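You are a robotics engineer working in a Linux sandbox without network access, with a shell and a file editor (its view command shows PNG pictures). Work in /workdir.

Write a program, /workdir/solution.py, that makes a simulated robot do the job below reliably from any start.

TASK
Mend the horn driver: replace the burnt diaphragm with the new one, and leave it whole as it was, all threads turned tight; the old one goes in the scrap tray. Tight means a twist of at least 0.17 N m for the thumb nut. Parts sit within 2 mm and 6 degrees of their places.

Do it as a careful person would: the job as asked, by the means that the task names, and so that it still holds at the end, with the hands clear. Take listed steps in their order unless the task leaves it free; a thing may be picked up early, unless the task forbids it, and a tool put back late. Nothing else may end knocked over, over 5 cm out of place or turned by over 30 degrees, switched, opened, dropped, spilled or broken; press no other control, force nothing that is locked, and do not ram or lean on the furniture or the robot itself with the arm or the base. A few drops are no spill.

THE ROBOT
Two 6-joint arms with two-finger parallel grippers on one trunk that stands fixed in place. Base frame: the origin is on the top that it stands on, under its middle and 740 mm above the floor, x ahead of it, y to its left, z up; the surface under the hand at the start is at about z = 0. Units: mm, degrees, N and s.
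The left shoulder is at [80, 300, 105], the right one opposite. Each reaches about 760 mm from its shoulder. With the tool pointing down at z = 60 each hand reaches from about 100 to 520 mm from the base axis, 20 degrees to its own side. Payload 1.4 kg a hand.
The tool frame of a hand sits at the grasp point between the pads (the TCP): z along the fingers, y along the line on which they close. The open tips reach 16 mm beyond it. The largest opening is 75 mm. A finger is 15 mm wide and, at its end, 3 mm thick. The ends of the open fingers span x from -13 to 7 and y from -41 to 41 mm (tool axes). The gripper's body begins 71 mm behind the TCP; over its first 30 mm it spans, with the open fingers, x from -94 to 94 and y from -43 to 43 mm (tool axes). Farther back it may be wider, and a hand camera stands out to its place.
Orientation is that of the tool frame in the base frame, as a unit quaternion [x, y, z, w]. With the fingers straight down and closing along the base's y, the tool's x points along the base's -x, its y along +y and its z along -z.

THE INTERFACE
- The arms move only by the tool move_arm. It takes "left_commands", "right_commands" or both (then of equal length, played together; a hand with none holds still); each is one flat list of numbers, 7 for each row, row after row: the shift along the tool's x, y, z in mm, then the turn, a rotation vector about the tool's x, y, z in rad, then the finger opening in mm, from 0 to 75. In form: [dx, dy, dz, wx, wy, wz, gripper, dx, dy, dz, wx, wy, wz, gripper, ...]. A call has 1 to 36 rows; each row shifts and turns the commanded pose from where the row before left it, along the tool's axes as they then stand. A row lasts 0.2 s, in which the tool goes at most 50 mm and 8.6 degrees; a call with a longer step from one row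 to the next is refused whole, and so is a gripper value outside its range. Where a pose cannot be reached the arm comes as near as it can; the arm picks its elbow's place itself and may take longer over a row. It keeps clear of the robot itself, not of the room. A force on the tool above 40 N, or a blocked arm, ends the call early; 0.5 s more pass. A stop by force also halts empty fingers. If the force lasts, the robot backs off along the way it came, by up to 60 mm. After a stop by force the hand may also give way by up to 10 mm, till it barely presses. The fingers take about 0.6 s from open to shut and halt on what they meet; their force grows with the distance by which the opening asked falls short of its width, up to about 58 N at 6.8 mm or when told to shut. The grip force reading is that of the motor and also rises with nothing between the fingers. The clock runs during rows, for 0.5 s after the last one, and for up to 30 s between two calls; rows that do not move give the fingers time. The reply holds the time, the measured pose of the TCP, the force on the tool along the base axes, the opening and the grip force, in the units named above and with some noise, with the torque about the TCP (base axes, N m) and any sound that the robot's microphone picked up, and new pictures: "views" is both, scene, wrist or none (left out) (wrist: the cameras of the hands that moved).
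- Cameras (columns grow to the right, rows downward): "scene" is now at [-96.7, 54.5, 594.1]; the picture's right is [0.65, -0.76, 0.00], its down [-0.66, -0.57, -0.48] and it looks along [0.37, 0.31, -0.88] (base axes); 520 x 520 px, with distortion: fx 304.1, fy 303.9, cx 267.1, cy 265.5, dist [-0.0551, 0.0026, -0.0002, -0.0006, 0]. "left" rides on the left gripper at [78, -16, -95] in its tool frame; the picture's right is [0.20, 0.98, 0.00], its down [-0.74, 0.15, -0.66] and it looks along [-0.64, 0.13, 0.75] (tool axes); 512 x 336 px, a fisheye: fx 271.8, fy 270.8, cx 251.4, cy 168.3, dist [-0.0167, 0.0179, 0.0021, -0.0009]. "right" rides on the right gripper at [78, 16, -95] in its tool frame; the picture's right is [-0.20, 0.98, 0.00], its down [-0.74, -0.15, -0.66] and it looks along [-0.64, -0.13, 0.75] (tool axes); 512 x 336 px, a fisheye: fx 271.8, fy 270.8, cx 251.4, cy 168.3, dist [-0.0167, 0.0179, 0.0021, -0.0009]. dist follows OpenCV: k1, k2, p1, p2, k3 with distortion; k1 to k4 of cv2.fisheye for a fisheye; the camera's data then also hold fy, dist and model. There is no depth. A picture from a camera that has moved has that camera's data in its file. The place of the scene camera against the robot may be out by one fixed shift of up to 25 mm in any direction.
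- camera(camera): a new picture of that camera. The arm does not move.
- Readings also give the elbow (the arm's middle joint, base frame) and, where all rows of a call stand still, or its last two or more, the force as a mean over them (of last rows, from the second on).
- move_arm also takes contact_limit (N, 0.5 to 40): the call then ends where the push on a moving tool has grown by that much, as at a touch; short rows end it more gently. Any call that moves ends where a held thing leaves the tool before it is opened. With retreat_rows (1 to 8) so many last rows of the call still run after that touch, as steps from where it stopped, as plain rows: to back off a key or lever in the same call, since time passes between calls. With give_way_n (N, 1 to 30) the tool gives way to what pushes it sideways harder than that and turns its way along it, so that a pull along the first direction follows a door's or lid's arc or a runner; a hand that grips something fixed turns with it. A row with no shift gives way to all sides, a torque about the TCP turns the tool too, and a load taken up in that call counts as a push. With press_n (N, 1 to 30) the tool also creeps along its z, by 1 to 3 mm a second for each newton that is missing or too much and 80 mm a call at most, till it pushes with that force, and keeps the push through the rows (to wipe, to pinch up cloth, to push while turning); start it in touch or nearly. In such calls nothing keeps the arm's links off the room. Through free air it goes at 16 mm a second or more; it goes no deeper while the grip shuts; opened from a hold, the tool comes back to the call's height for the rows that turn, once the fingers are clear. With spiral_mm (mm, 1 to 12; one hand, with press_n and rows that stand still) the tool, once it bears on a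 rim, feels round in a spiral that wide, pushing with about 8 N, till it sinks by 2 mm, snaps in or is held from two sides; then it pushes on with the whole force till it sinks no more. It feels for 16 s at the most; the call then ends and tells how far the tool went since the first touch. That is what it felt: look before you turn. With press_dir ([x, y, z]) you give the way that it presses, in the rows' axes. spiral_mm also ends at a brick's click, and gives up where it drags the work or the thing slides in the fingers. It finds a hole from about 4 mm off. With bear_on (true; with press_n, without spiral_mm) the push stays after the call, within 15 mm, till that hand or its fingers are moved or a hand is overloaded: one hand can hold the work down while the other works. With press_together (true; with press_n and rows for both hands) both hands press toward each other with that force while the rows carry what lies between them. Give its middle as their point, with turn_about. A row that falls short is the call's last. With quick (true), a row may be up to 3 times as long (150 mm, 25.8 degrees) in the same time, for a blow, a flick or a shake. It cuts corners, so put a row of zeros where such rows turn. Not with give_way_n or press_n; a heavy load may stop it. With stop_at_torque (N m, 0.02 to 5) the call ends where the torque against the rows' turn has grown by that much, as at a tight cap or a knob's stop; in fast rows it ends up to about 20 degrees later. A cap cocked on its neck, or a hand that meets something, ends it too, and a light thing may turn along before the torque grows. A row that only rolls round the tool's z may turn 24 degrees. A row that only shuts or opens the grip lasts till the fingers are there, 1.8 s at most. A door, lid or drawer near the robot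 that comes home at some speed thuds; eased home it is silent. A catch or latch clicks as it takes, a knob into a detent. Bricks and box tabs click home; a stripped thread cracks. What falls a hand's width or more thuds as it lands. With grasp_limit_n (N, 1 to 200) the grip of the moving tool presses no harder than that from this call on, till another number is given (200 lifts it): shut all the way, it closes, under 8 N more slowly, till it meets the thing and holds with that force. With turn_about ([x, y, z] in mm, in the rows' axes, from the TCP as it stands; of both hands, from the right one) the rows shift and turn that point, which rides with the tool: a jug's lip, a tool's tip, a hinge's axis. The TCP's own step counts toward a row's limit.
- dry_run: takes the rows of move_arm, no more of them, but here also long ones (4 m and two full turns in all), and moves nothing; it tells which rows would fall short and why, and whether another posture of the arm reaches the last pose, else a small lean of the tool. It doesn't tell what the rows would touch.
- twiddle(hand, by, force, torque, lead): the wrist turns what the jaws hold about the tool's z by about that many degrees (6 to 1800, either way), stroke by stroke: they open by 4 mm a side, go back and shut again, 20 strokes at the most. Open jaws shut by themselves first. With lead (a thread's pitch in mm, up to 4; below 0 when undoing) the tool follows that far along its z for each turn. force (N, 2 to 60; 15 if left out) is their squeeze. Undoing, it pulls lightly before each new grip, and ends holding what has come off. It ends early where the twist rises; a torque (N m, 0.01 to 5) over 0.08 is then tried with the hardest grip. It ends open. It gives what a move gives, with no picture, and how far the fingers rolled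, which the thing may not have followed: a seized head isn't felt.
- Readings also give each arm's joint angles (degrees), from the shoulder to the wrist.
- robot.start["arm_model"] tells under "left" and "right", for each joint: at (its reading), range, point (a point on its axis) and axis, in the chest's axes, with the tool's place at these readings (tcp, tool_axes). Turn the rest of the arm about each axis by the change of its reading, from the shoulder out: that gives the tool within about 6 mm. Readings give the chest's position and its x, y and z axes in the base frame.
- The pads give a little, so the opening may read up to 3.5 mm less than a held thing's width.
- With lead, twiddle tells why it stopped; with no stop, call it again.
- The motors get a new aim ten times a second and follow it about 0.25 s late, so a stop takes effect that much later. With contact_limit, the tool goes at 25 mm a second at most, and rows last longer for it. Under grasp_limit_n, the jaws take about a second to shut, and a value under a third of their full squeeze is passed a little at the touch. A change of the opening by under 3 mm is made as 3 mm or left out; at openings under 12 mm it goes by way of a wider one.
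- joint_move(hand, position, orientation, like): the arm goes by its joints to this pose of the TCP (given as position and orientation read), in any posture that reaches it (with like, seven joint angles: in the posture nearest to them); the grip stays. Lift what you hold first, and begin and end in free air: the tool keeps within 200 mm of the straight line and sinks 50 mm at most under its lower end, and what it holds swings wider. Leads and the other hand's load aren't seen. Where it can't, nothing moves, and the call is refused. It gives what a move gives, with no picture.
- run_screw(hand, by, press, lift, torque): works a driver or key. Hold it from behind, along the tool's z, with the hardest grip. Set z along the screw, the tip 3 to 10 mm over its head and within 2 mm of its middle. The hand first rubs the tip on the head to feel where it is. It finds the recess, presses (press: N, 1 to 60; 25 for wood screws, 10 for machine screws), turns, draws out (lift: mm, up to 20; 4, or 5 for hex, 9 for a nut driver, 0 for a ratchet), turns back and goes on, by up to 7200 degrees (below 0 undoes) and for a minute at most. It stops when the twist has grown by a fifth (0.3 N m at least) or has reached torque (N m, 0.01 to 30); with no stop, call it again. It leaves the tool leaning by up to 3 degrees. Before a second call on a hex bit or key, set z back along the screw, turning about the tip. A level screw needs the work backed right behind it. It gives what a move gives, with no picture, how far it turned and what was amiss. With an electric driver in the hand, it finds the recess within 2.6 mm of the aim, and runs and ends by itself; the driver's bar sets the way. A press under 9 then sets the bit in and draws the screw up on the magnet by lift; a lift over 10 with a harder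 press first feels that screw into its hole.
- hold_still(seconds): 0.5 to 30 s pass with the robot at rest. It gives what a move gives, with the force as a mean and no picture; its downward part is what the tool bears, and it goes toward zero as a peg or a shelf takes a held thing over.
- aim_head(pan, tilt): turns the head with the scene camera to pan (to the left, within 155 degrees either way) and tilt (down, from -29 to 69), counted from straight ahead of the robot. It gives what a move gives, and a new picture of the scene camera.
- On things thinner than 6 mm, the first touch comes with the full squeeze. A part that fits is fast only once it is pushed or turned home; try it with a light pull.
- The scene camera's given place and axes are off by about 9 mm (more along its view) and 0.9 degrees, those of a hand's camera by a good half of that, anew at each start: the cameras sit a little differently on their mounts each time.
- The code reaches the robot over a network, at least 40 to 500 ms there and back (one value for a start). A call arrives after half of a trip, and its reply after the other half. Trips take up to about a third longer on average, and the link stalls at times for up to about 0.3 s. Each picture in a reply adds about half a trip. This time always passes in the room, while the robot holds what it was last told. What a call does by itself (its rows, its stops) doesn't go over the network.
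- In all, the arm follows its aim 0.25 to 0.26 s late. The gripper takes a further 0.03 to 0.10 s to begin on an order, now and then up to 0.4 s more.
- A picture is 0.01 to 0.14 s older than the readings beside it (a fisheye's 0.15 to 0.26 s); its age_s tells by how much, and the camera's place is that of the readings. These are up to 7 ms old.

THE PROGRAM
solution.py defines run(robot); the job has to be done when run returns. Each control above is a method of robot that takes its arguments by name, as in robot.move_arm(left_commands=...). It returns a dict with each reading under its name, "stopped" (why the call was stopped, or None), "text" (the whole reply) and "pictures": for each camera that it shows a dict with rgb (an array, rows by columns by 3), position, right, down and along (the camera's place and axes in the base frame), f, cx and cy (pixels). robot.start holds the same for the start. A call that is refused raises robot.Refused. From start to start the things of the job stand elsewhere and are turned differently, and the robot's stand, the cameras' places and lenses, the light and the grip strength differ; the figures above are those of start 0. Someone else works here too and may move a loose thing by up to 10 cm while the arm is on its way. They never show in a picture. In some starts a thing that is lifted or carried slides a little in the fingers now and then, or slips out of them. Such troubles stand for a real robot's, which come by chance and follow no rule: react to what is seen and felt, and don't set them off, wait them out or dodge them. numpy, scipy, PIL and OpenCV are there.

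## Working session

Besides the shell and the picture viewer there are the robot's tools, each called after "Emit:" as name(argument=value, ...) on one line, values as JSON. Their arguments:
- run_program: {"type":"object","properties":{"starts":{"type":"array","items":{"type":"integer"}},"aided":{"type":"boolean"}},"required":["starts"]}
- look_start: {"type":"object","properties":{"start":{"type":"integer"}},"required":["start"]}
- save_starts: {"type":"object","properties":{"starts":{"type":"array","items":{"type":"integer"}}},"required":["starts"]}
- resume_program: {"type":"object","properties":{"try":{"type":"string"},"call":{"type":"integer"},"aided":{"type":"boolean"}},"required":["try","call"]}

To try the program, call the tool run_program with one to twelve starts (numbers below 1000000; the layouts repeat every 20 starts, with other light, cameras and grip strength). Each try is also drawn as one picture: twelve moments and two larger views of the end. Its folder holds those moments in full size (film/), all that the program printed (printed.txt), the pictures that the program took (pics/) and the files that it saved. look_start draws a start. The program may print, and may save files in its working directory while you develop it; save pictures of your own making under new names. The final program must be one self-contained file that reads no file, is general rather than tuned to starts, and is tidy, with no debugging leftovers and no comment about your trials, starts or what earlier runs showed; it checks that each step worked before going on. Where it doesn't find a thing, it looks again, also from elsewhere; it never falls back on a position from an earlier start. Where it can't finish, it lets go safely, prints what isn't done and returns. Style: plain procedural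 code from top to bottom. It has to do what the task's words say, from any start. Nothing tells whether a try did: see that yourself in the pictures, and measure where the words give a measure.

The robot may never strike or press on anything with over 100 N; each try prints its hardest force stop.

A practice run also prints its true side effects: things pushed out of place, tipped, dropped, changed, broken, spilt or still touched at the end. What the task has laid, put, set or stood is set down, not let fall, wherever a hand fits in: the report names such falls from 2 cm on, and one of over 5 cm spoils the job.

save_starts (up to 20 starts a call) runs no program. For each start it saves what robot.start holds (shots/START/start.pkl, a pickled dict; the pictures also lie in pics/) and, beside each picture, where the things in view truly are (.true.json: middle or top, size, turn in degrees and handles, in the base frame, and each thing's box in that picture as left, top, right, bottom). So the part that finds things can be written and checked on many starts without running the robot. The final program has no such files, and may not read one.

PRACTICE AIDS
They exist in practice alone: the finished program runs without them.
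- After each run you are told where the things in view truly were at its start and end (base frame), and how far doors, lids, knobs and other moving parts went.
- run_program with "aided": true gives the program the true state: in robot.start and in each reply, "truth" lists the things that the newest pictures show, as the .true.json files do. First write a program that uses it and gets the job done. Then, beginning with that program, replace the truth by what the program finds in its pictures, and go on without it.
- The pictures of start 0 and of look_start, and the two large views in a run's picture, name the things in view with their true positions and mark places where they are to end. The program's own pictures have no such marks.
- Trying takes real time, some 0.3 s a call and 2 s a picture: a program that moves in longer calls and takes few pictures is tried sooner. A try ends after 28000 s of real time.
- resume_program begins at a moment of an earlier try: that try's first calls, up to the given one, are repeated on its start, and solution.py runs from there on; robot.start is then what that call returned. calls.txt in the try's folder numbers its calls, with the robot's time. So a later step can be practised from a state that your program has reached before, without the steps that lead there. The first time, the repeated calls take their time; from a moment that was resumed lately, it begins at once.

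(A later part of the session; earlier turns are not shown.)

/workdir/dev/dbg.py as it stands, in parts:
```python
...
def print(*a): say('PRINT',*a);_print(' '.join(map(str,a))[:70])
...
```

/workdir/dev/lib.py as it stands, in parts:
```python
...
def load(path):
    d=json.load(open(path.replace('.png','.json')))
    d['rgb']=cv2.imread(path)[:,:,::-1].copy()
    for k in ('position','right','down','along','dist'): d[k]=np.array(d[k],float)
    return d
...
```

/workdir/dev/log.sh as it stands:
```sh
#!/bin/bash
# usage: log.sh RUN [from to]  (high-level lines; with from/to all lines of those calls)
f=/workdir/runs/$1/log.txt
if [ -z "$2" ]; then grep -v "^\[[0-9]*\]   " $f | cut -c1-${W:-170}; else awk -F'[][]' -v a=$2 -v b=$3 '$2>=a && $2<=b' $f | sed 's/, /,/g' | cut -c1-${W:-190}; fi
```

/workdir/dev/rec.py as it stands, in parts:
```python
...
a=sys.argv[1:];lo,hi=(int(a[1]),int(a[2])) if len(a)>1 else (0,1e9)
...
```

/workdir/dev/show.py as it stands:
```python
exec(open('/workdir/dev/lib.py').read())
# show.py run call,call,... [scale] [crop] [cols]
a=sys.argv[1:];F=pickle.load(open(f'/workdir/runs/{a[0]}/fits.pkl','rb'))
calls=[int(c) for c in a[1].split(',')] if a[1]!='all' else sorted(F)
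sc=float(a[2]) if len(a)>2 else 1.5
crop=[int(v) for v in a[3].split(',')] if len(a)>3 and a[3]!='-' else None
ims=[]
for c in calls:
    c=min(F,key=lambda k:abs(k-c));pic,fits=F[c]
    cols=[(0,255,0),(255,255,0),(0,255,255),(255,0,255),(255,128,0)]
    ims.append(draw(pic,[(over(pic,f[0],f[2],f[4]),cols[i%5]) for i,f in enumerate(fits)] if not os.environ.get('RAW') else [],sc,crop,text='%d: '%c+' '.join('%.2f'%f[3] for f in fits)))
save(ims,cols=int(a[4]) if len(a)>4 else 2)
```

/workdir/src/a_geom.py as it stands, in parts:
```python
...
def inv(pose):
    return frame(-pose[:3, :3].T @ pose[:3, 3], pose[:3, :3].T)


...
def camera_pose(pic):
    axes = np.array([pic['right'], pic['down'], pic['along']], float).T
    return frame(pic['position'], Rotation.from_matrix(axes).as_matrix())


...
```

Emit:
run_program(starts=[48,49,50,1000,1002,1005,1011,1007], aided=true)

```text
start 48: the program ran to its end; ended at 993 s after 668 calls; force stops 0; side effects: none; picture: runs/023_start48/film.png
truly, at the start (base frame, mm): new diaphragm middle [188.0, -216.0, 27.0], turned 76.0 degrees; driver back cap middle [271.0, 105.0, 80.0], turned -90.0 degrees; thumb nut middle [229.0, 105.0, 86.0], turned -90.0 degrees; thumb nut middle [313.0, 57.0, 86.0], turned -90.0 degrees; thumb nut middle [313.0, 153.0, 86.0], turned -90.0 degrees; scrap tray inside top [255.0, 260.0, 20.0], turned -90.0 degrees; yellow patch plug middle [413.0, -394.0, 7.0], turned 0.0 degrees; green patch plug middle [413.0, 414.0, 7.0], turned 180.0 degrees; driver leaflet middle [570.0, 325.0, 133.0], turned -87.0 degrees; yellow patch plug middle [327.0, -394.0, 7.0], turned 0.0 degrees; scrap tray middle [255.0, 260.0, 29.0], turned -90.0 degrees; green patch plug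 middle [327.0, 414.0, 7.0], turned -180.0 degrees; blue patch plug middle [288.0, -394.0, 7.0], turned 0.0 degrees; red patch plug middle [288.0, 414.0, 7.0], turned 180.0 degrees; horn driver magnet middle [285.0, 105.0, 49.0], turned -90.0 degrees; yellow patch lead middle [370.0, -500.0, 3.0]
truly, at the end (base frame, mm): driver back cap middle [271.0, 105.0, 79.0], turned -90.0 degrees; thumb nut middle [229.0, 105.0, 86.0], turned 16.0 degrees; thumb nut middle [313.0, 57.0, 86.0], turned 22.0 degrees; thumb nut middle [313.0, 154.0, 86.0], turned 19.0 degrees; burnt diaphragm middle [262.0, 262.0, 31.0], turned -57.0 degrees; scrap tray inside top [255.0, 260.0, 20.0], turned -90.0 degrees; yellow patch plug middle [413.0, -394.0, 7.0], turned 0.0 degrees; driver leaflet middle [570.0, 325.0, 133.0], turned -87.0 degrees; yellow patch plug middle [327.0, -394.0, 7.0], turned 0.0 degrees; green patch plug middle [413.0, 414.0, 7.0], turned 180.0 degrees; scrap tray middle [255.0, 260.0, 29.0], turned -90.0 degrees; green patch plug middle [327.0, 414.0, 7.0], turned -180.0 degrees; blue patch plug middle [288.0, -394.0, 7.0], turned 0.0 degrees; red patch plug middle [288.0, 414.0, 7.0], turned 180.0 degrees; horn driver magnet middle [285.0, 105.0, 49.0], turned -90.0 degrees; yellow patch lead middle [370.0, -500.0, 3.0]
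Trying again: the burnt diaphragm slipped out of the fingers
The horn driver is mended.

start 49: the program ran to its end; ended at 1270 s after 819 calls; force stops 0; side effects: none; picture: runs/023_start49/film.png
truly, at the start (base frame, mm): new diaphragm middle [266.0, 102.0, 27.0], turned -140.0 degrees; driver back cap middle [271.0, 305.0, 80.0], turned -90.0 degrees; thumb nut middle [229.0, 305.0, 86.0], turned -90.0 degrees; thumb nut middle [313.0, 257.0, 86.0], turned -90.0 degrees; thumb nut middle [313.0, 353.0, 86.0], turned -90.0 degrees; scrap tray inside top [255.0, 460.0, 20.0], turned -90.0 degrees; yellow patch lead middle [370.0, -300.0, 3.0]; horn driver magnet middle [285.0, 305.0, 49.0], turned -90.0 degrees; yellow patch plug middle [413.0, -194.0, 7.0], turned 0.0 degrees; driver board middle [315.0, 210.0, 12.0], turned -90.0 degrees; yellow patch plug middle [327.0, -194.0, 7.0], turned 0.0 degrees; blue patch plug middle [288.0, -194.0, 7.0], turned 0.0 degrees; blue patch lead middle [245.0, -300.0, 3.0]; scrap tray middle [255.0, 460.0, 29.0], turned -90.0 degrees; blue patch plug middle [202.0, -194.0, 7.0], turned 0.0 degrees; driver leaflet middle [577.0, 511.0, 133.0], turned -86.0 degrees
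truly, at the end (base frame, mm): driver back cap middle [270.0, 304.0, 79.0], turned -90.0 degrees; thumb nut middle [229.0, 305.0, 86.0], turned -112.0 degrees; thumb nut middle [313.0, 256.0, 86.0], turned 93.0 degrees; thumb nut middle [313.0, 353.0, 86.0], turned 26.0 degrees; burnt diaphragm middle [259.0, 460.0, 31.0], turned -106.0 degrees; scrap tray inside top [255.0, 460.0, 20.0], turned -90.0 degrees; yellow patch lead middle [370.0, -300.0, 3.0]; horn driver magnet middle [285.0, 305.0, 49.0], turned -90.0 degrees; yellow patch plug middle [413.0, -194.0, 7.0], turned 0.0 degrees; driver board middle [315.0, 210.0, 12.0], turned -90.0 degrees; yellow patch plug middle [327.0, -194.0, 7.0], turned 0.0 degrees; blue patch plug middle [288.0, -194.0, 7.0], turned 0.0 degrees; blue patch lead middle [245.0, -300.0, 3.0]; scrap tray middle [255.0, 460.0, 29.0], turned -90.0 degrees; blue patch plug middle [202.0, -194.0, 7.0], turned 0.0 degrees; driver leaflet middle [577.0, 511.0, 133.0], turned -86.0 degrees
Trying again: the thumb nut slipped out of the fingers
Trying again: the hand does not get down to the thumb nut
Trying again: the burnt diaphragm slipped out of the fingers
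The horn driver is mended.

start 50: the program ran to its end; ended at 971 s after 633 calls; force stops 0; side effects: none; picture: runs/023_start50/film.png
truly, at the start (base frame, mm): new diaphragm middle [291.0, 97.0, 27.0], turned -130.0 degrees; driver back cap middle [271.0, 305.0, 80.0], turned -90.0 degrees; thumb nut middle [229.0, 305.0, 86.0], turned -90.0 degrees; thumb nut middle [313.0, 257.0, 86.0], turned -90.0 degrees; thumb nut middle [313.0, 353.0, 86.0], turned -90.0 degrees; scrap tray inside top [255.0, 460.0, 20.0], turned -90.0 degrees; yellow patch lead middle [370.0, -300.0, 3.0]; horn driver magnet middle [285.0, 305.0, 49.0], turned -90.0 degrees; yellow patch plug middle [413.0, -194.0, 7.0], turned 0.0 degrees; yellow patch plug middle [327.0, -194.0, 7.0], turned 0.0 degrees; driver board middle [315.0, 210.0, 12.0], turned -90.0 degrees; blue patch plug middle [288.0, -194.0, 7.0], turned 0.0 degrees; blue patch lead middle [245.0, -300.0, 3.0]; scrap tray middle [255.0, 460.0, 29.0], turned -90.0 degrees; blue patch plug middle [202.0, -194.0, 7.0], turned 0.0 degrees; driver leaflet middle [564.0, 575.0, 133.0], turned -89.0 degrees
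truly, at the end (base frame, mm): driver back cap middle [271.0, 305.0, 79.0], turned -90.0 degrees; thumb nut middle [229.0, 305.0, 86.0], turned -92.0 degrees; thumb nut middle [313.0, 256.0, 86.0], turned 25.0 degrees; thumb nut middle [313.0, 353.0, 86.0], turned 21.0 degrees; burnt diaphragm middle [258.0, 459.0, 31.0], turned -45.0 degrees; scrap tray inside top [255.0, 460.0, 20.0], turned -90.0 degrees; yellow patch lead middle [370.0, -300.0, 3.0]; horn driver magnet middle [285.0, 305.0, 49.0], turned -90.0 degrees; yellow patch plug middle [413.0, -194.0, 7.0], turned 0.0 degrees; driver board middle [315.0, 210.0, 12.0], turned -90.0 degrees; yellow patch plug middle [327.0, -194.0, 7.0], turned 0.0 degrees; blue patch plug middle [288.0, -194.0, 7.0], turned 0.0 degrees; blue patch lead middle [245.0, -300.0, 3.0]; scrap tray middle [255.0, 460.0, 29.0], turned -90.0 degrees; blue patch plug middle [202.0, -194.0, 7.0], turned 0.0 degrees; driver leaflet middle [564.0, 575.0, 133.0], turned -89.0 degrees
The horn driver is mended.

start 1000: the program ran to its end; ended at 733 s after 457 calls; force stops 0; side effects: none; picture: runs/023_start1000/film.png
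truly, at the start (base frame, mm): new diaphragm middle [170.0, 98.0, 18.0], turned 153.0 degrees; driver back cap middle [271.0, 305.0, 80.0], turned -90.0 degrees; thumb nut middle [229.0, 305.0, 86.0], turned -90.0 degrees; thumb nut middle [313.0, 257.0, 86.0], turned -90.0 degrees; thumb nut middle [313.0, 353.0, 86.0], turned -90.0 degrees; scrap tray inside top [255.0, 460.0, 20.0], turned -90.0 degrees; yellow patch lead middle [370.0, -300.0, 3.0]; horn driver magnet middle [285.0, 305.0, 49.0], turned -90.0 degrees; yellow patch plug middle [413.0, -194.0, 7.0], turned 0.0 degrees; driver board middle [315.0, 210.0, 12.0], turned -90.0 degrees; yellow patch plug middle [327.0, -194.0, 7.0], turned 0.0 degrees; blue patch plug middle [288.0, -194.0, 7.0], turned 0.0 degrees; blue patch lead middle [245.0, -300.0, 3.0]; scrap tray middle [255.0, 460.0, 29.0], turned -90.0 degrees; blue patch plug middle [202.0, -194.0, 7.0], turned 0.0 degrees; driver leaflet middle [587.0, 500.0, 133.0], turned -87.0 degrees
truly, at the end (base frame, mm): new diaphragm middle [169.0, 98.0, 18.0], turned 154.0 degrees; driver back cap middle [271.0, 305.0, 80.0], turned -90.0 degrees; thumb nut middle [354.0, 391.0, 29.0], turned 101.0 degrees; thumb nut middle [392.0, 219.0, 28.0], turned -60.0 degrees; thumb nut middle [381.0, 353.0, 29.0], turned -113.0 degrees; yellow patch lead middle [370.0, -300.0, 3.0]; horn driver magnet middle [285.0, 305.0, 49.0], turned -90.0 degrees; yellow patch plug middle [413.0, -194.0, 7.0], turned 0.0 degrees; driver board middle [315.0, 210.0, 12.0], turned -90.0 degrees; yellow patch plug middle [327.0, -194.0, 7.0], turned 0.0 degrees; blue patch plug middle [288.0, -194.0, 7.0], turned 0.0 degrees; blue patch lead middle [245.0, -300.0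, 3.0]; scrap tray middle [255.0, 460.0, 29.0], turned -90.0 degrees; blue patch plug middle [202.0, -194.0, 7.0], turned 0.0 degrees; driver leaflet middle [587.0, 500.0, 133.0], turned -87.0 degrees; green patch plug middle [327.0, 614.0, 7.0], turned -180.0 degrees
Trying again: the thumb nut slipped out of the fingers
Trying again: the thumb nut slipped out of the fingers
Trying again: stopped in row 1 (left hand): the force on the tool chan
Trying again: the thumb nut slipped out of the fingers
Trying again: the thumb nut lies another way
Trying again: the thumb nut lies another way
Trying again: the thumb nut lies another way
Trying again: the thumb nut lies another way
Trying again: the thumb nut lies another way
Trying again: the thumb nut lies another way
Trying again: the thumb nut lies another way
Not done: take off thumb nut 3; take off the back cap; lay the burnt d

start 1002: the program ran to its end; ended at 790 s after 436 calls; force stops 0; side effects: none; picture: runs/023_start1002/film.png
truly, at the start (base frame, mm): new diaphragm middle [290.0, -211.0, 27.0], turned 120.0 degrees; driver back cap middle [271.0, 105.0, 80.0], turned -90.0 degrees; thumb nut middle [229.0, 105.0, 86.0], turned -90.0 degrees; thumb nut middle [313.0, 57.0, 86.0], turned -90.0 degrees; thumb nut middle [313.0, 153.0, 86.0], turned -90.0 degrees; scrap tray inside top [255.0, 260.0, 20.0], turned -90.0 degrees; yellow patch plug middle [413.0, -394.0, 7.0], turned 0.0 degrees; green patch plug middle [413.0, 414.0, 7.0], turned 180.0 degrees; scrap tray middle [255.0, 260.0, 29.0], turned -90.0 degrees; yellow patch plug middle [327.0, -394.0, 7.0], turned 0.0 degrees; driver leaflet middle [571.0, 351.0, 133.0], turned -89.0 degrees; green patch plug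 middle [327.0, 414.0, 7.0], turned -180.0 degrees; blue patch plug middle [288.0, -394.0, 7.0], turned 0.0 degrees; red patch plug middle [288.0, 414.0, 7.0], turned 180.0 degrees; horn driver magnet middle [285.0, 105.0, 49.0], turned -90.0 degrees; yellow patch lead middle [370.0, -500.0, 3.0]
truly, at the end (base frame, mm): new diaphragm middle [268.0, -25.0, 27.0], turned -97.0 degrees; driver back cap middle [271.0, 105.0, 80.0], turned -90.0 degrees; thumb nut middle [226.0, 23.0, 29.0], turned -99.0 degrees; thumb nut middle [356.0, 25.0, 28.0], turned 134.0 degrees; thumb nut middle [372.0, 227.0, 29.0], turned -54.0 degrees; scrap tray inside top [255.0, 260.0, 20.0], turned -90.0 degrees; green patch plug middle [413.0, 414.0, 7.0], turned 180.0 degrees; yellow patch plug middle [413.0, -394.0, 7.0], turned 0.0 degrees; scrap tray middle [255.0, 260.0, 29.0], turned -90.0 degrees; driver leaflet middle [577.0, 369.0, 133.0], turned -89.0 degrees; yellow patch plug middle [327.0, -394.0, 7.0], turned 0.0 degrees; green patch plug middle [327.0, 414.0, 7.0], turned -180.0 degrees; blue patch plug middle [288.0, -394.0, 7.0], turned 0.0 degrees; red patch plug middle [288.0, 414.0, 7.0], turned 180.0 degrees; horn driver magnet middle [285.0, 105.0, 49.0], turned -90.0 degrees; yellow patch lead middle [370.0, -500.0, 3.0]
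Trying again: the new diaphragm slipped out of the fingers
Trying again: the thumb nut slipped out of the fingers
Trying again: the thumb nut slipped out of the fingers
Trying again: the thumb nut lies another way
Trying again: the thumb nut lies another way
Trying again: the thumb nut lies another way
Trying again: the thumb nut lies another way
Trying again: the thumb nut lies another way
Trying again: the thumb nut lies another way
Trying again: the thumb nut lies another way
Not done: take off thumb nut 3; take off the back cap; lay the burnt d

start 1005: the program ran to its end; ended at 1734 s after 1144 calls; force stops 0; side effects: none; picture: runs/023_start1005/film.png
truly, at the start (base frame, mm): new diaphragm middle [202.0, 170.0, 27.0], turned 171.0 degrees; driver back cap middle [271.0, 305.0, 80.0], turned -90.0 degrees; thumb nut middle [229.0, 305.0, 86.0], turned -90.0 degrees; thumb nut middle [313.0, 257.0, 86.0], turned -90.0 degrees; thumb nut middle [313.0, 353.0, 86.0], turned -90.0 degrees; scrap tray inside top [255.0, 460.0, 20.0], turned -90.0 degrees; yellow patch lead middle [370.0, -300.0, 3.0]; horn driver magnet middle [285.0, 305.0, 49.0], turned -90.0 degrees; yellow patch plug middle [413.0, -194.0, 7.0], turned 0.0 degrees; driver board middle [315.0, 210.0, 12.0], turned -90.0 degrees; yellow patch plug middle [327.0, -194.0, 7.0], turned 0.0 degrees; blue patch plug middle [288.0, -194.0, 7.0], turned 0.0 degrees; blue patch lead middle [245.0, -300.0, 3.0]; driver leaflet middle [579.0, 431.0, 133.0], turned -87.0 degrees; scrap tray middle [255.0, 460.0, 29.0], turned -90.0 degrees; blue patch plug middle [202.0, -194.0, 7.0], turned 0.0 degrees
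truly, at the end (base frame, mm): driver back cap middle [270.0, 306.0, 79.0], turned -90.0 degrees; thumb nut middle [229.0, 305.0, 86.0], turned 29.0 degrees; thumb nut middle [313.0, 256.0, 86.0], turned 29.0 degrees; thumb nut middle [313.0, 353.0, 86.0], turned 25.0 degrees; burnt diaphragm middle [257.0, 459.0, 31.0], turned -90.0 degrees; scrap tray inside top [255.0, 460.0, 20.0], turned -90.0 degrees; yellow patch lead middle [370.0, -300.0, 3.0]; horn driver magnet middle [285.0, 305.0, 49.0], turned -90.0 degrees; yellow patch plug middle [413.0, -194.0, 7.0], turned 0.0 degrees; driver board middle [315.0, 210.0, 12.0], turned -90.0 degrees; yellow patch plug middle [327.0, -194.0, 7.0], turned 0.0 degrees; blue patch plug middle [288.0, -194.0, 7.0], turned 0.0 degrees; blue patch lead middle [245.0, -300.0, 3.0]; driver leaflet middle [601.0, 433.0, 133.0], turned -86.0 degrees; blue patch plug middle [202.0, -194.0, 7.0], turned 0.0 degrees; scrap tray middle [255.0, 460.0, 29.0], turned -90.0 degrees
Trying again: the thumb nut slipped out of the fingers
Trying again: the thumb nut is not where it was
Trying again: the thumb nut is not where it was
Trying again: the thumb nut lies another way
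Trying again: the thumb nut lies another way
Trying again: the thumb nut slipped out of the fingers
Trying again: the new diaphragm slipped out of the fingers
Trying again: the thumb nut slipped out of the fingers
Trying again: the thumb nut slipped out of the fingers
Trying again: a thumb nut does not catch its thread
The horn driver is mended.

start 1011: the program ran to its end; ended at 406 s after 271 calls; force stops 1, the hardest at 52 N; side effects: none; picture: runs/023_start1011/film.png
truly, at the start (base frame, mm): new diaphragm middle [307.0, -202.0, 27.0], turned 131.0 degrees; driver back cap middle [271.0, 105.0, 80.0], turned -90.0 degrees; thumb nut middle [229.0, 105.0, 86.0], turned -90.0 degrees; thumb nut middle [313.0, 57.0, 86.0], turned -90.0 degrees; thumb nut middle [313.0, 153.0, 86.0], turned -90.0 degrees; scrap tray inside top [255.0, 260.0, 20.0], turned -90.0 degrees; yellow patch plug middle [413.0, -394.0, 7.0], turned 0.0 degrees; green patch plug middle [413.0, 414.0, 7.0], turned 180.0 degrees; yellow patch plug middle [327.0, -394.0, 7.0], turned 0.0 degrees; scrap tray middle [255.0, 260.0, 29.0], turned -90.0 degrees; driver leaflet middle [571.0, 344.0, 133.0], turned -88.0 degrees; green patch plug middle [327.0, 414.0, 7.0], turned -180.0 degrees; blue patch plug middle [288.0, -394.0, 7.0], turned 0.0 degrees; red patch plug middle [288.0, 414.0, 7.0], turned 180.0 degrees; horn driver magnet middle [285.0, 105.0, 49.0], turned -90.0 degrees; yellow patch lead middle [370.0, -500.0, 3.0]
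truly, at the end (base frame, mm): new diaphragm middle [296.0, -22.0, 27.0], turned 71.0 degrees; driver back cap middle [275.0, 110.0, 80.0], turned -90.0 degrees; thumb nut middle [231.0, 26.0, 28.0], turned -91.0 degrees; thumb nut middle [318.0, 62.0, 86.0], turned -90.0 degrees; thumb nut middle [317.0, 159.0, 86.0], turned -90.0 degrees; scrap tray inside top [255.0, 260.0, 20.0], turned -90.0 degrees; yellow patch plug middle [413.0, -394.0, 7.0], turned 0.0 degrees; yellow patch plug middle [327.0, -394.0, 7.0], turned 0.0 degrees; driver leaflet middle [571.0, 344.0, 133.0], turned -88.0 degrees; scrap tray middle [255.0, 260.0, 29.0], turned -90.0 degrees; green patch plug middle [413.0, 414.0, 7.0], turned 180.0 degrees; blue patch plug middle [288.0, -394.0, 7.0], turned 0.0 degrees; green patch plug middle [327.0, 414.0, 7.0], turned -180.0 degrees; red patch plug middle [288.0, 414.0, 7.0], turned 180.0 degrees; horn driver magnet middle [290.0, 110.0, 49.0], turned -90.0 degrees; yellow patch lead middle [370.0, -500.0, 3.0]
Trying again: the new diaphragm slipped out of the fingers
Trying again: the thumb nut slipped out of the fingers
Trying again: the thumb nut lies another way
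Trying again: the hand does not get down to the thumb nut
Trying again: the thumb nut lies another way
Trying again: the thumb nut is not where it was
Trying again: stopped in row 12 (left hand): the force on the tool pas
Trying again: the thumb nut lies another way
Trying again: the thumb nut lies another way
Not done: take off thumb nut 1; take off thumb nut 2; take off thumb n

start 1007: the program ran to its end; ended at 263 s after 128 calls; force stops 0; side effects: none; picture: runs/023_start1007/film.png
truly, at the start (base frame, mm): new diaphragm middle [304.0, 76.0, 27.0], turned 54.0 degrees; driver back cap middle [271.0, 305.0, 80.0], turned -90.0 degrees; thumb nut middle [229.0, 305.0, 86.0], turned -90.0 degrees; thumb nut middle [313.0, 257.0, 86.0], turned -90.0 degrees; thumb nut middle [313.0, 353.0, 86.0], turned -90.0 degrees; scrap tray inside top [255.0, 460.0, 20.0], turned -90.0 degrees; yellow patch lead middle [370.0, -300.0, 3.0]; horn driver magnet middle [285.0, 305.0, 49.0], turned -90.0 degrees; yellow patch plug middle [413.0, -194.0, 7.0], turned 0.0 degrees; driver board middle [315.0, 210.0, 12.0], turned -90.0 degrees; yellow patch plug middle [327.0, -194.0, 7.0], turned 0.0 degrees; blue patch plug middle [288.0, -194.0, 7.0], turned 0.0 degrees; blue patch lead middle [245.0, -300.0, 3.0]; scrap tray middle [255.0, 460.0, 29.0], turned -90.0 degrees; blue patch plug middle [202.0, -194.0, 7.0], turned 0.0 degrees; driver leaflet middle [584.0, 483.0, 133.0], turned -85.0 degrees
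truly, at the end (base frame, mm): new diaphragm middle [304.0, 76.0, 27.0], turned 54.0 degrees; driver back cap middle [271.0, 305.0, 80.0], turned -90.0 degrees; thumb nut middle [274.0, 398.0, 29.0], turned -165.0 degrees; thumb nut middle [313.0, 257.0, 86.0], turned -90.0 degrees; thumb nut middle [313.0, 354.0, 86.0], turned -90.0 degrees; scrap tray inside top [252.0, 478.0, 20.0], turned -80.0 degrees; yellow patch lead middle [370.0, -300.0, 3.0]; horn driver magnet middle [285.0, 305.0, 49.0], turned -90.0 degrees; yellow patch plug middle [413.0, -194.0, 7.0], turned 0.0 degrees; yellow patch plug middle [327.0, -194.0, 7.0], turned 0.0 degrees; driver board middle [315.0, 210.0, 12.0], turned -90.0 degrees; blue patch plug middle [288.0, -194.0, 7.0], turned 0.0 degrees; blue patch lead middle [245.0, -300.0, 3.0]; blue patch plug middle [202.0, -194.0, 7.0], turned 0.0 degrees; scrap tray middle [252.0, 478.0, 29.0], turned -80.0 degrees; driver leaflet middle [584.0, 483.0, 133.0], turned -85.0 degrees
Trying again: the thumb nut slipped out of the fingers
Trying again: the thumb nut lies another way
Trying again: the thumb nut is not where it was
Trying again: the thumb nut is not where it was
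Trying again: the thumb nut is not where it was
Trying again: the thumb nut lies another way
Trying again: stopped in row 1 (left hand): the force on the tool chan
Trying again: the thumb nut is not where it was
Not done: take off thumb nut 1; take off thumb nut 2; take off thumb n
```

```bash
cd /workdir
python3 dev/rec.py 023_start1000 | cut -c1-2600 | tail -c 1700; echo; python3 dev/rec.py 023_start1002 | tail -c 900
```

```text
ut slipped out of the fingers | 207 in nut>[407,207,30]/91 | 209 in nut>[408,205,28]/90 | 209 grasp nut [408,205,28]/90 grip [2,180,0] | 218 hold p90 | 233 put False>True T['nut 397,213,28 t90 y-75'] | 239 in nut>[409,218,28]/90 | 239 grasp nut [409,218,28]/90 grip [2,180,0] | 254 hold p90 | 268 put False>True T['nut 395,214,28 t90 y-75'] | 272 in nut>[408,219,25]/90 | 272 grasp nut [408,219,25]/90 grip [2,180,0] | 288 hold p90 | 308 put False>True T['nut 394,214,28 t90 y-75'] | 313 in nut>[406,218,28]/91 | 313 grasp nut [406,218,28]/91 grip [2,180,0] | 325 hold p91 | 339 put False>True T['nut 394,214,28 t90 y-75'] | 344 in nut>[407,218,25]/90 | 344 grasp nut [407,218,25]/90 grip [2,180,0] | 357 hold p91 | 371 put False>True T['nut 392,219,28 t90 y-60'] | 377 in nut>[403,228,27]/90 | 377 grasp nut [403,228,27]/90 grip [2,180,-42] | 386 ** the nut lies another way | 389 in nut>[403,228,25]/90 | 389 grasp nut [403,228,25]/90 grip [2,180,-42] | 397 ** the nut lies another way | 400 in nut>[403,227,25]/90 | 400 grasp nut [403,227,25]/90 grip [2,180,-42] | 408 ** the nut lies another way | 411 in nut>[403,228,25]/90 | 411 grasp nut [403,228,25]/90 grip [2,180,-42] | 420 ** the nut lies another way | 423 in nut>[403,228,26]/90 | 423 grasp nut [403,228,26]/90 grip [2,180,-42] | 431 ** the nut lies another way | 434 in nut>[403,227,25]/90 | 434 grasp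 nut [403,227,25]/90 grip [2,180,-42] | 442 ** the nut lies another way | 445 in nut>[403,228,25]/89 | 445 grasp nut [403,228,25]/89 grip [2,180,-42] | 455 ** the nut lies another way | 456 <attempt take_off nut>False | 457 PRINT Not done: take off nut 3; take off the back cap; lay the burnt in the scrap tray; fi | 457 real time 1212

/90 | 346 grasp nut [368,25,28]/90 grip [2,180,-42] | 355 ** the nut lies another way | 359 in nut>[368,25,28]/89 | 361 in nut>[369,27,29]/90 | 361 grasp nut [369,27,29]/90 grip [2,180,-42] | 371 ** the nut lies another way | 374 in nut>[368,25,29]/90 | 376 in nut>[369,27,29]/90 | 376 grasp nut [369,27,29]/90 grip [2,180,-42] | 387 ** the nut lies another way | 391 in nut>[367,25,30]/90 | 391 grasp nut [367,25,30]/90 grip [2,180,-42] | 403 ** the nut lies another way | 406 in nut>[367,25,29]/91 | 408 in nut>[368,27,29]/89 | 408 grasp nut [368,27,29]/89 grip [2,180,-42] | 419 ** the nut lies another way | 422 in nut>[368,25,29]/91 | 424 in nut>[369,27,29]/89 | 424 grasp nut [369,27,29]/89 grip [2,180,-42] | 433 ** the nut lies another way | 435 <attempt take_off nut>False | 436 PRINT Not done: take off nut 3; take off the back cap; lay the burnt in the scrap tray; fi | 436 real time 1341
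```

```bash
cd /workdir && python3 - <<'E'
import pickle
for r,lo,hi in(('1000',376,388),('1002',358,372),('1011',60,271),('1007',40,128)):
    F=pickle.load(open(f'runs/023_start{r}/fits.pkl','rb'));print(r,[k for k in sorted(F) if lo<=k<=hi])
E
python3 dev/rec.py 023_start1011 | tail -c 1500; echo;  python3 dev/rec.py 023_start1007 | tail -c 1300
RAW=1 python3 dev/show.py 023_start1000 377,382,384,386 1.2 110,0,400,270 4; cp pics/a.png /tmp/a1.png; RAW=1 python3 dev/show.py 023_start1002 361,367,369,371 1.2 110,0,400,270 4; python3 -c "
import cv2,numpy as np
cv2.imwrite('pics/a.png',np.vstack([cv2.imread('/tmp/a1.png'),cv2.imread('pics/a.png')]))"
```

```text
1000 [377, 380, 383, 386]
1002 [359, 361, 365, 368, 371]
1011 [69, 79, 86, 92, 95, 98, 104, 115, 124, 129, 132, 135, 138, 141, 144, 147, 153, 160, 163, 166, 169, 172, 175, 178, 183, 191, 205, 209, 212, 215, 218, 220, 226, 232, 243, 247, 250, 253, 255, 258, 261, 266, 269]
1007 [46, 52, 54, 56, 57, 59, 61, 62, 63, 65, 68, 72, 75, 79, 82, 86, 89, 92, 95, 98, 102, 106, 109, 112, 117, 120, 122, 125]
e T['new diap 242,-9,120 t2 y176'] | 66 put False>False T['new diap 267,-16,112 t1 y175'] | 78 put True>True T['new diap 296,-22,27 t0 y71'] | 86 in new>[296,-13,16]/0 | 86 <attempt lay_out new>True | 126 T['nut 214,58,28 t74 y-53'] | 126 ** the nut slipped out of the fingers | 129 in nut>[225,71,28]/86 | 129 grasp nut [225,71,28]/86 grip [2,180,-42] | 138 ** the nut lies another way | 141 in nut>[225,72,28]/85 | 141 grasp nut [225,72,28]/85 grip [2,180,-42] | 156 ** the hand does not get down to the nut | 160 in nut>[225,71,28]/88 | 160 grasp nut [225,71,28]/88 grip [2,180,-42] | 166 ** the nut lies another way | 169 in nut>[224,71,29]/89 | 169 grasp nut [224,71,29]/89 grip [2,180,-42] | 182 hold p47 | 204 put False>True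 T['nut 232,39,28 t90 y-147'] | 205 ** the nut is not where it was | 209 in nut>[238,35,28]/90 | 209 grasp nut [238,35,28]/90 grip [2,90,0] | 219 hold p90 | 227 !! stopped in row 12 (hand): the force on the tool passed its limit at 52 N (the readings  | 227 ** stopped in row 12 (hand): the force on the tool passed its limit at 52 N (the readings  | 242 put False>True T['nut 231,26,28 t90 y-91'] | 247 in nut>[239,28,28]/90 | 247 grasp nut [239,28,28]/90 grip [2,180,-42] | 255 ** the nut lies another way | 258 in nut>[240,28,26]/90 | 258 grasp nut [240,28,26]/90 grip [2,180,-42] | 269 ** the nut lies another way | 270 <attempt take_off nut>False | 271 PRINT Not done: take off nut 1; take off nut 2; take off nut 3; take off the back cap; lay | 271 real time 680

48 T['scrap tr 252,477,29 t0 y-81','nut 274,399,29 t180 y-165'] | 48 ** the nut slipped out of the fingers | 52 in nut>None.... | 65 in nut>[273,396,44]/178 | 65 grasp nut [273,396,44]/178 grip [0,106,-20] | 68 ** the nut lies another way | 72 in nut>[273,396,44]/179 | 72 grasp nut [273,396,44]/179 grip [0,-92,42] | 75 ** the nut is not where it was | 79 in nut>[273,395,44]/178 | 79 grasp nut [273,395,44]/178 grip [0,-91,42] | 82 ** the nut is not where it was | 86 in nut>[273,396,43]/178 | 86 grasp nut [273,396,43]/178 grip [0,477,-42] | 95 ** the nut is not where it was | 98 in nut>[273,395,44]/178 | 98 grasp nut [273,395,44]/178 grip [0,112,-20] | 102 ** the nut lies another way | 106 in nut>[273,396,44]/177 | 106 grasp nut [273,396,44]/177 grip [0,160,-42] | 114 !! stopped in row 1 (hand): the force on the tool changed by as much as was asked; the com | 114 ** stopped in row 1 (hand): the force on the tool changed by as much as was asked; the com | 117 in nut>[273,395,44]/179 | 117 grasp nut [273,395,44]/179 grip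 [0,114,-20] | 125 ** the nut is not where it was | 127 <attempt take_off nut>False | 128 PRINT Not done: take off nut 1; take off nut 2; take off nut 3; take off the back cap; lay | 128 real time 413
```

View /workdir/pics/a.png

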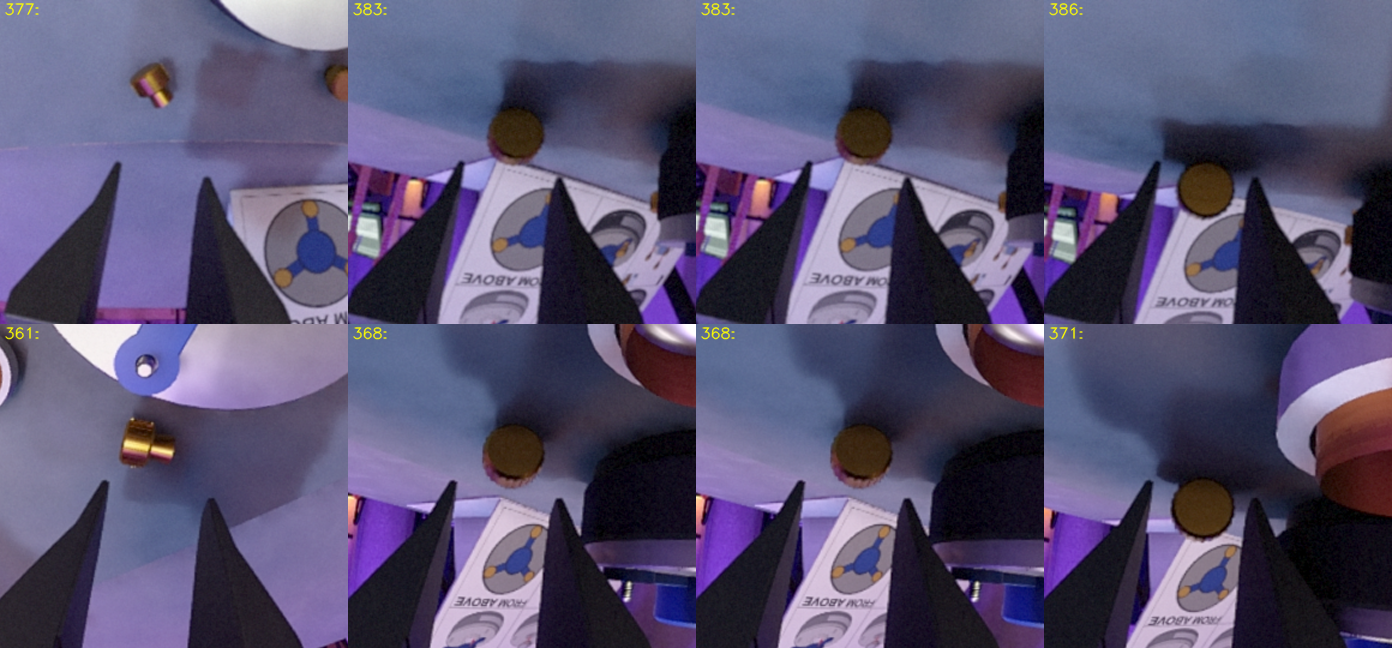

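```bash
cd /workdir && W=150 dev/log.sh 023_start1011 220 228 | grep -v "  fit" | sed 's/M \[[^]]*\]//' | head -14; W=130 dev/log.sh 023_start1011 183 205 | grep -v "  \. " | head -12
RAW=1 python3 dev/show.py 023_start1011 183,191,205,220,226 0.95 110,0,400,270 5; cp pics/a.png /tmp/a1.png; RAW=1 python3 dev/show.py 023_start1007 65,68,75,95,112 0.95 110,0,400,270 5; python3 -c "
import cv2,numpy as np
cv2.imwrite('pics/a.png',np.vstack([cv2.imread('/tmp/a1.png'),cv2.imread('pics/a.png')]))"
```

```text
[220]   . move l 1 [0.0,0.0,0.0] 0 g0 views=wrist t 331.1 [237.8,50.3,37.7] F [-0.4,-1.1,2.1]  w 25.6 50.8 j [59.0,-87.9]  
[221]   . move l 4 [-1.5,-4.9,-99.3] 0 g0  t 332.9 [235.6,53.5,125.9] F [-1.0,2.2,-2.2]  w 25.6 50.4 j [80.8,-88.3]  
[221]   truth ['thumb nu 226,46,116 t88 y-146']
[222]   . move l 1 [0.1,2.2,-11.4] 0 g0  t 333.7 [236.8,51.1,137.6] F [-0.4,0.2,-1.2]  w 25.6 50.0 j [81.5,-88.0]  
[222]   truth ['thumb nu 226,44,128 t90 y-148']
[222] <best_release left [224.6,31.9,16.0]/0 -> [230.1,32.4,34.8]/179
[223]   . move l 10 [-13.0,10.0,-2.0] -57 g0  t 336.4 [237.0,32.9,146.0] F [-1.8,2.5,-2.7]  w 25.6 49.6 j [84.9,-32.5]  
[223]   truth ['thumb nu 228,22,134 t91 y-91']
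[224]   . move l 4 [-1.1,3.8,93.0] 0 g0  t 337.9 [239.6,30.9,57.9] F [-0.2,0.8,0.4]  w 25.6 49.7 j [66.0,-32.4]  
[224]   truth ['thumb nu 232,21,46 t90 y-91']
[225]   . move l 1 [2.1,-1.5,5.1] 0 g0  t 338.7 [238.8,33.9,52.0] F [-1.5,1.0,-0.3]  w 25.6 49.6 j [66.0,-32.6]  
[225]   truth ['thumb nu 232,25,40 t90 y-90']
[226]   . move l 1 [0.0,0.0,0.0] 0 g0 views=wrist t 339.5 [238.7,33.9,52.0] F [-0.8,0.1,0.8]  w 25.6 49.8 j [66.1,-32.7]  
[226] hold [-1.9,12.9,6.7]/89
[183]   fit n=4 q 0.47 d [-0.9,0.8,-1.0] [-0.2,0.5,-0.0]
[183] hold [-15.3,-0.9,21.2]/130
[184]   truth ['thumb nu 194,59,121 t41 y-57']
[184] <best_release left [224.6,31.9,16.0]/0 -> [221.8,27.2,42.9]/138
[185]   truth ['thumb nu 220,17,121 t39 y176']
[186]   truth ['thumb nu 225,24,86 t31 y167']
[187]   truth ['thumb nu 228,27,79 t31 y165']
[188]   truth ['thumb nu 228,31,45 t32 y162']
[189]   truth ['thumb nu 228,30,41 t32 y162']
[190]   truth ['thumb nu 229,29,41 t34 y160']
[191]   fit n=4 q 0.36 d [0.7,0.0,-0.3] [-0.1,0.2,-0.0]
[191] hold [-4.8,0.1,28.7]/169
```

View /workdir/pics/a.png

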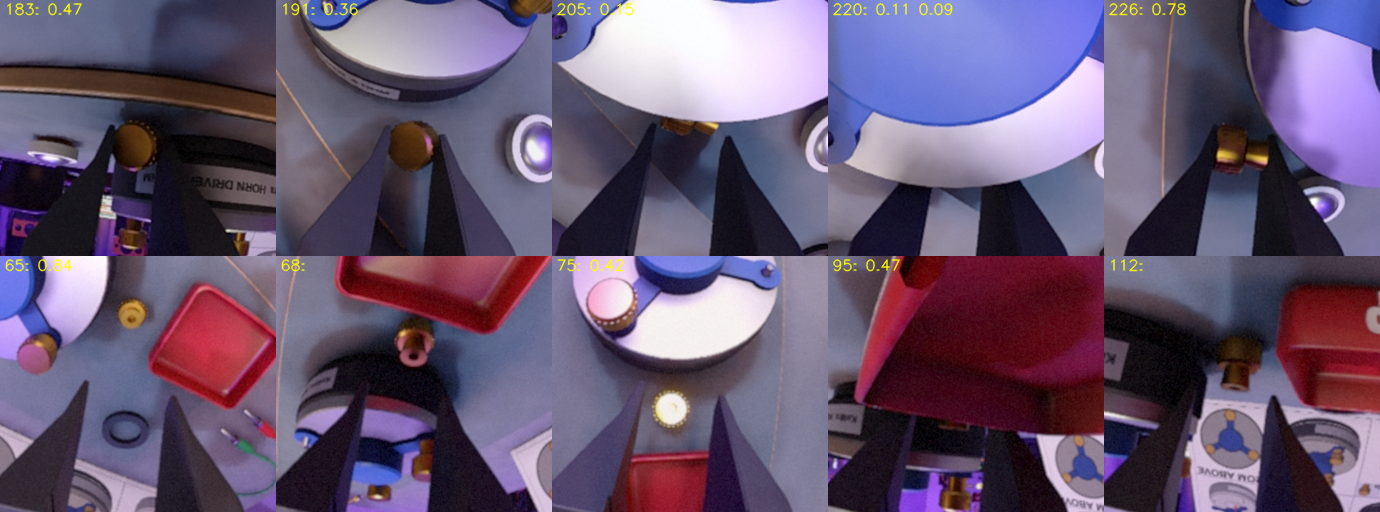

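```bash
cd /workdir && W=260 dev/log.sh 023_start1011 185 193 | grep "  \. " | sed 's/M \[[^]]*\]//; s/F \[[^]]*\]//' | head -9; python3 - <<'E'
exec(open('/workdir/dev/lib.py').read())
F=pickle.load(open('runs/023_start1011/fits.pkl','rb'))
for c in (183,191,205):
    pic=F[c][0];T=camera_pose(pic)@inv(pic['mount']);print(c,np.round(T[:3,3]),np.round(T[:3,2],2),np.round(T[:3,0],2))
E
W=140 dev/log.sh 023_start1011 50 78 | grep -E "best_rel|put_down|lower|  \. " | sed 's/M \[[^]]*\]//; s/F \[[^]]*\]//' | head -12
```

```text
[185]   . move l 20 [-37.4,14.2,-2.8] 127 g0  t 289.5 [228.0,26.3,136.9]   w 25.2 50.1 j [83.1,-73.0]  
[186]   . move l 7 [-9.6,4.2,35.4] 0 g0  t 291.5 [228.6,26.6,105.4]   w 25.2 49.4 j [86.7,-55.8]  left hand out of reach,approached as far as the arm can: row 7 (row 7: joint 4 at its end (1 is at the shoulder); short by 4.0 mm
[187]   . move l 2 [-3.1,2.0,5.7] 0 g0  t 292.5 [230.9,27.6,98.3]   w 25.2 49.4 j [87.0,-54.2]  
[188]   . move l 2 [-23.5,3.4,26.4] 0 g0  t 293.5 [229.7,29.1,64.6]   w 25.2 49.2 j [84.5,-51.0]  
[189]   . move l 1 [-2.3,3.0,-0.1] 0 g0  t 294.4 [229.8,28.1,60.6]   w 25.2 49.9 j [84.2,-50.8]  
[190]   . move l 1 [0.8,1.9,-2.6] 0 g0  t 295.2 [230.4,27.1,60.8]   w 25.0 49.9 j [83.9,-50.8]  
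[191]   . move l 1 [0.0,0.0,0.0] 0 g0 views=wrist t 296.0 [230.3,27.1,60.8]   w 25.0 49.8 j [83.9,-50.8]  
[192]   . move l 6 [1.4,-3.1,5.5] 0 g0  t 298.2 [231.8,28.1,57.2]   w 25.0 50.1 j [66.4,-72.6]  
[193]   . move l 1 [2.0,-3.7,0.7] 0 g0  t 299.0 [231.6,32.5,56.6]   w 25.0 49.8 j [66.5,-72.8]  
183 [213.  62.  36.] [ 0.62 -0.1  -0.78] [-0.75  0.19 -0.63]
191 [230.  25.  60.] [ 0.46  0.51 -0.73] [0.58 0.45 0.68]
205 [230.  29.  48.] [-0.01  0.08 -1.  ] [0.75 0.66 0.05]
[50]   . move r 1 [0.0,0.0,0.0] 0 g0 views=wrist t 62.9 [249.3,-25.2,52.3]   w 43.6 10.6 j [67.6,-18.2]  
[51]   . move r 1 [-0.9,-0.5,4.9] 0 g0  t 63.9 [249.3,-25.0,48.8]   w 43.6 10.3 j [66.6,-18.2]  
[52]   . move r 1 [-0.6,-0.4,2.0] 0 g0  t 64.7 [249.4,-24.9,48.6]   w 43.6 9.7 j [66.5,-18.1]  
[53]   . move r 1 [-0.0,-0.1,2.0] 0 g0  t 65.6 [249.4,-24.9,48.5]   w 43.6 9.6 j [66.4,-18.1]  
[53] <lower [245.6,-1.4,39.7]/178 2 -> 9.14
[54]   . move r 5 [2.5,3.2,-86.3] 0 g0  t 67.2 [250.6,-26.0,122.9]   w 43.6 9.9 j [84.7,-18.3]  
[55]   . move r 1 [-0.7,1.7,-12.0] 0 g0  t 68.0 [250.4,-24.3,137.4]   w 43.6 10.5 j [87.5,-18.1]  
[55] <put_down [245.4,-1.7,39.3]/178 False -> False
[55] <best_release right [269.6,-7.1,16.0]/0 -> [269.6,-7.4,39.7]/178
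[56]   . move r 2 [-1.2,-24.3,4.8] 0 g0  t 69.1 [270.4,-30.3,132.7]   w 43.6 10.0 j [87.8,-20.6]  
[57]   . move r 4 [-3.9,-6.5,79.2] 0 g0  t 70.5 [275.8,-27.9,56.0]   w 43.6 10.1 j [69.0,-21.3]  
[58]   . move r 1 [3.1,1.7,2.9] 0 g0  t 71.5 [273.6,-31.1,50.8]   w 43.6 10.1 j [68.2,-21.3]  
```

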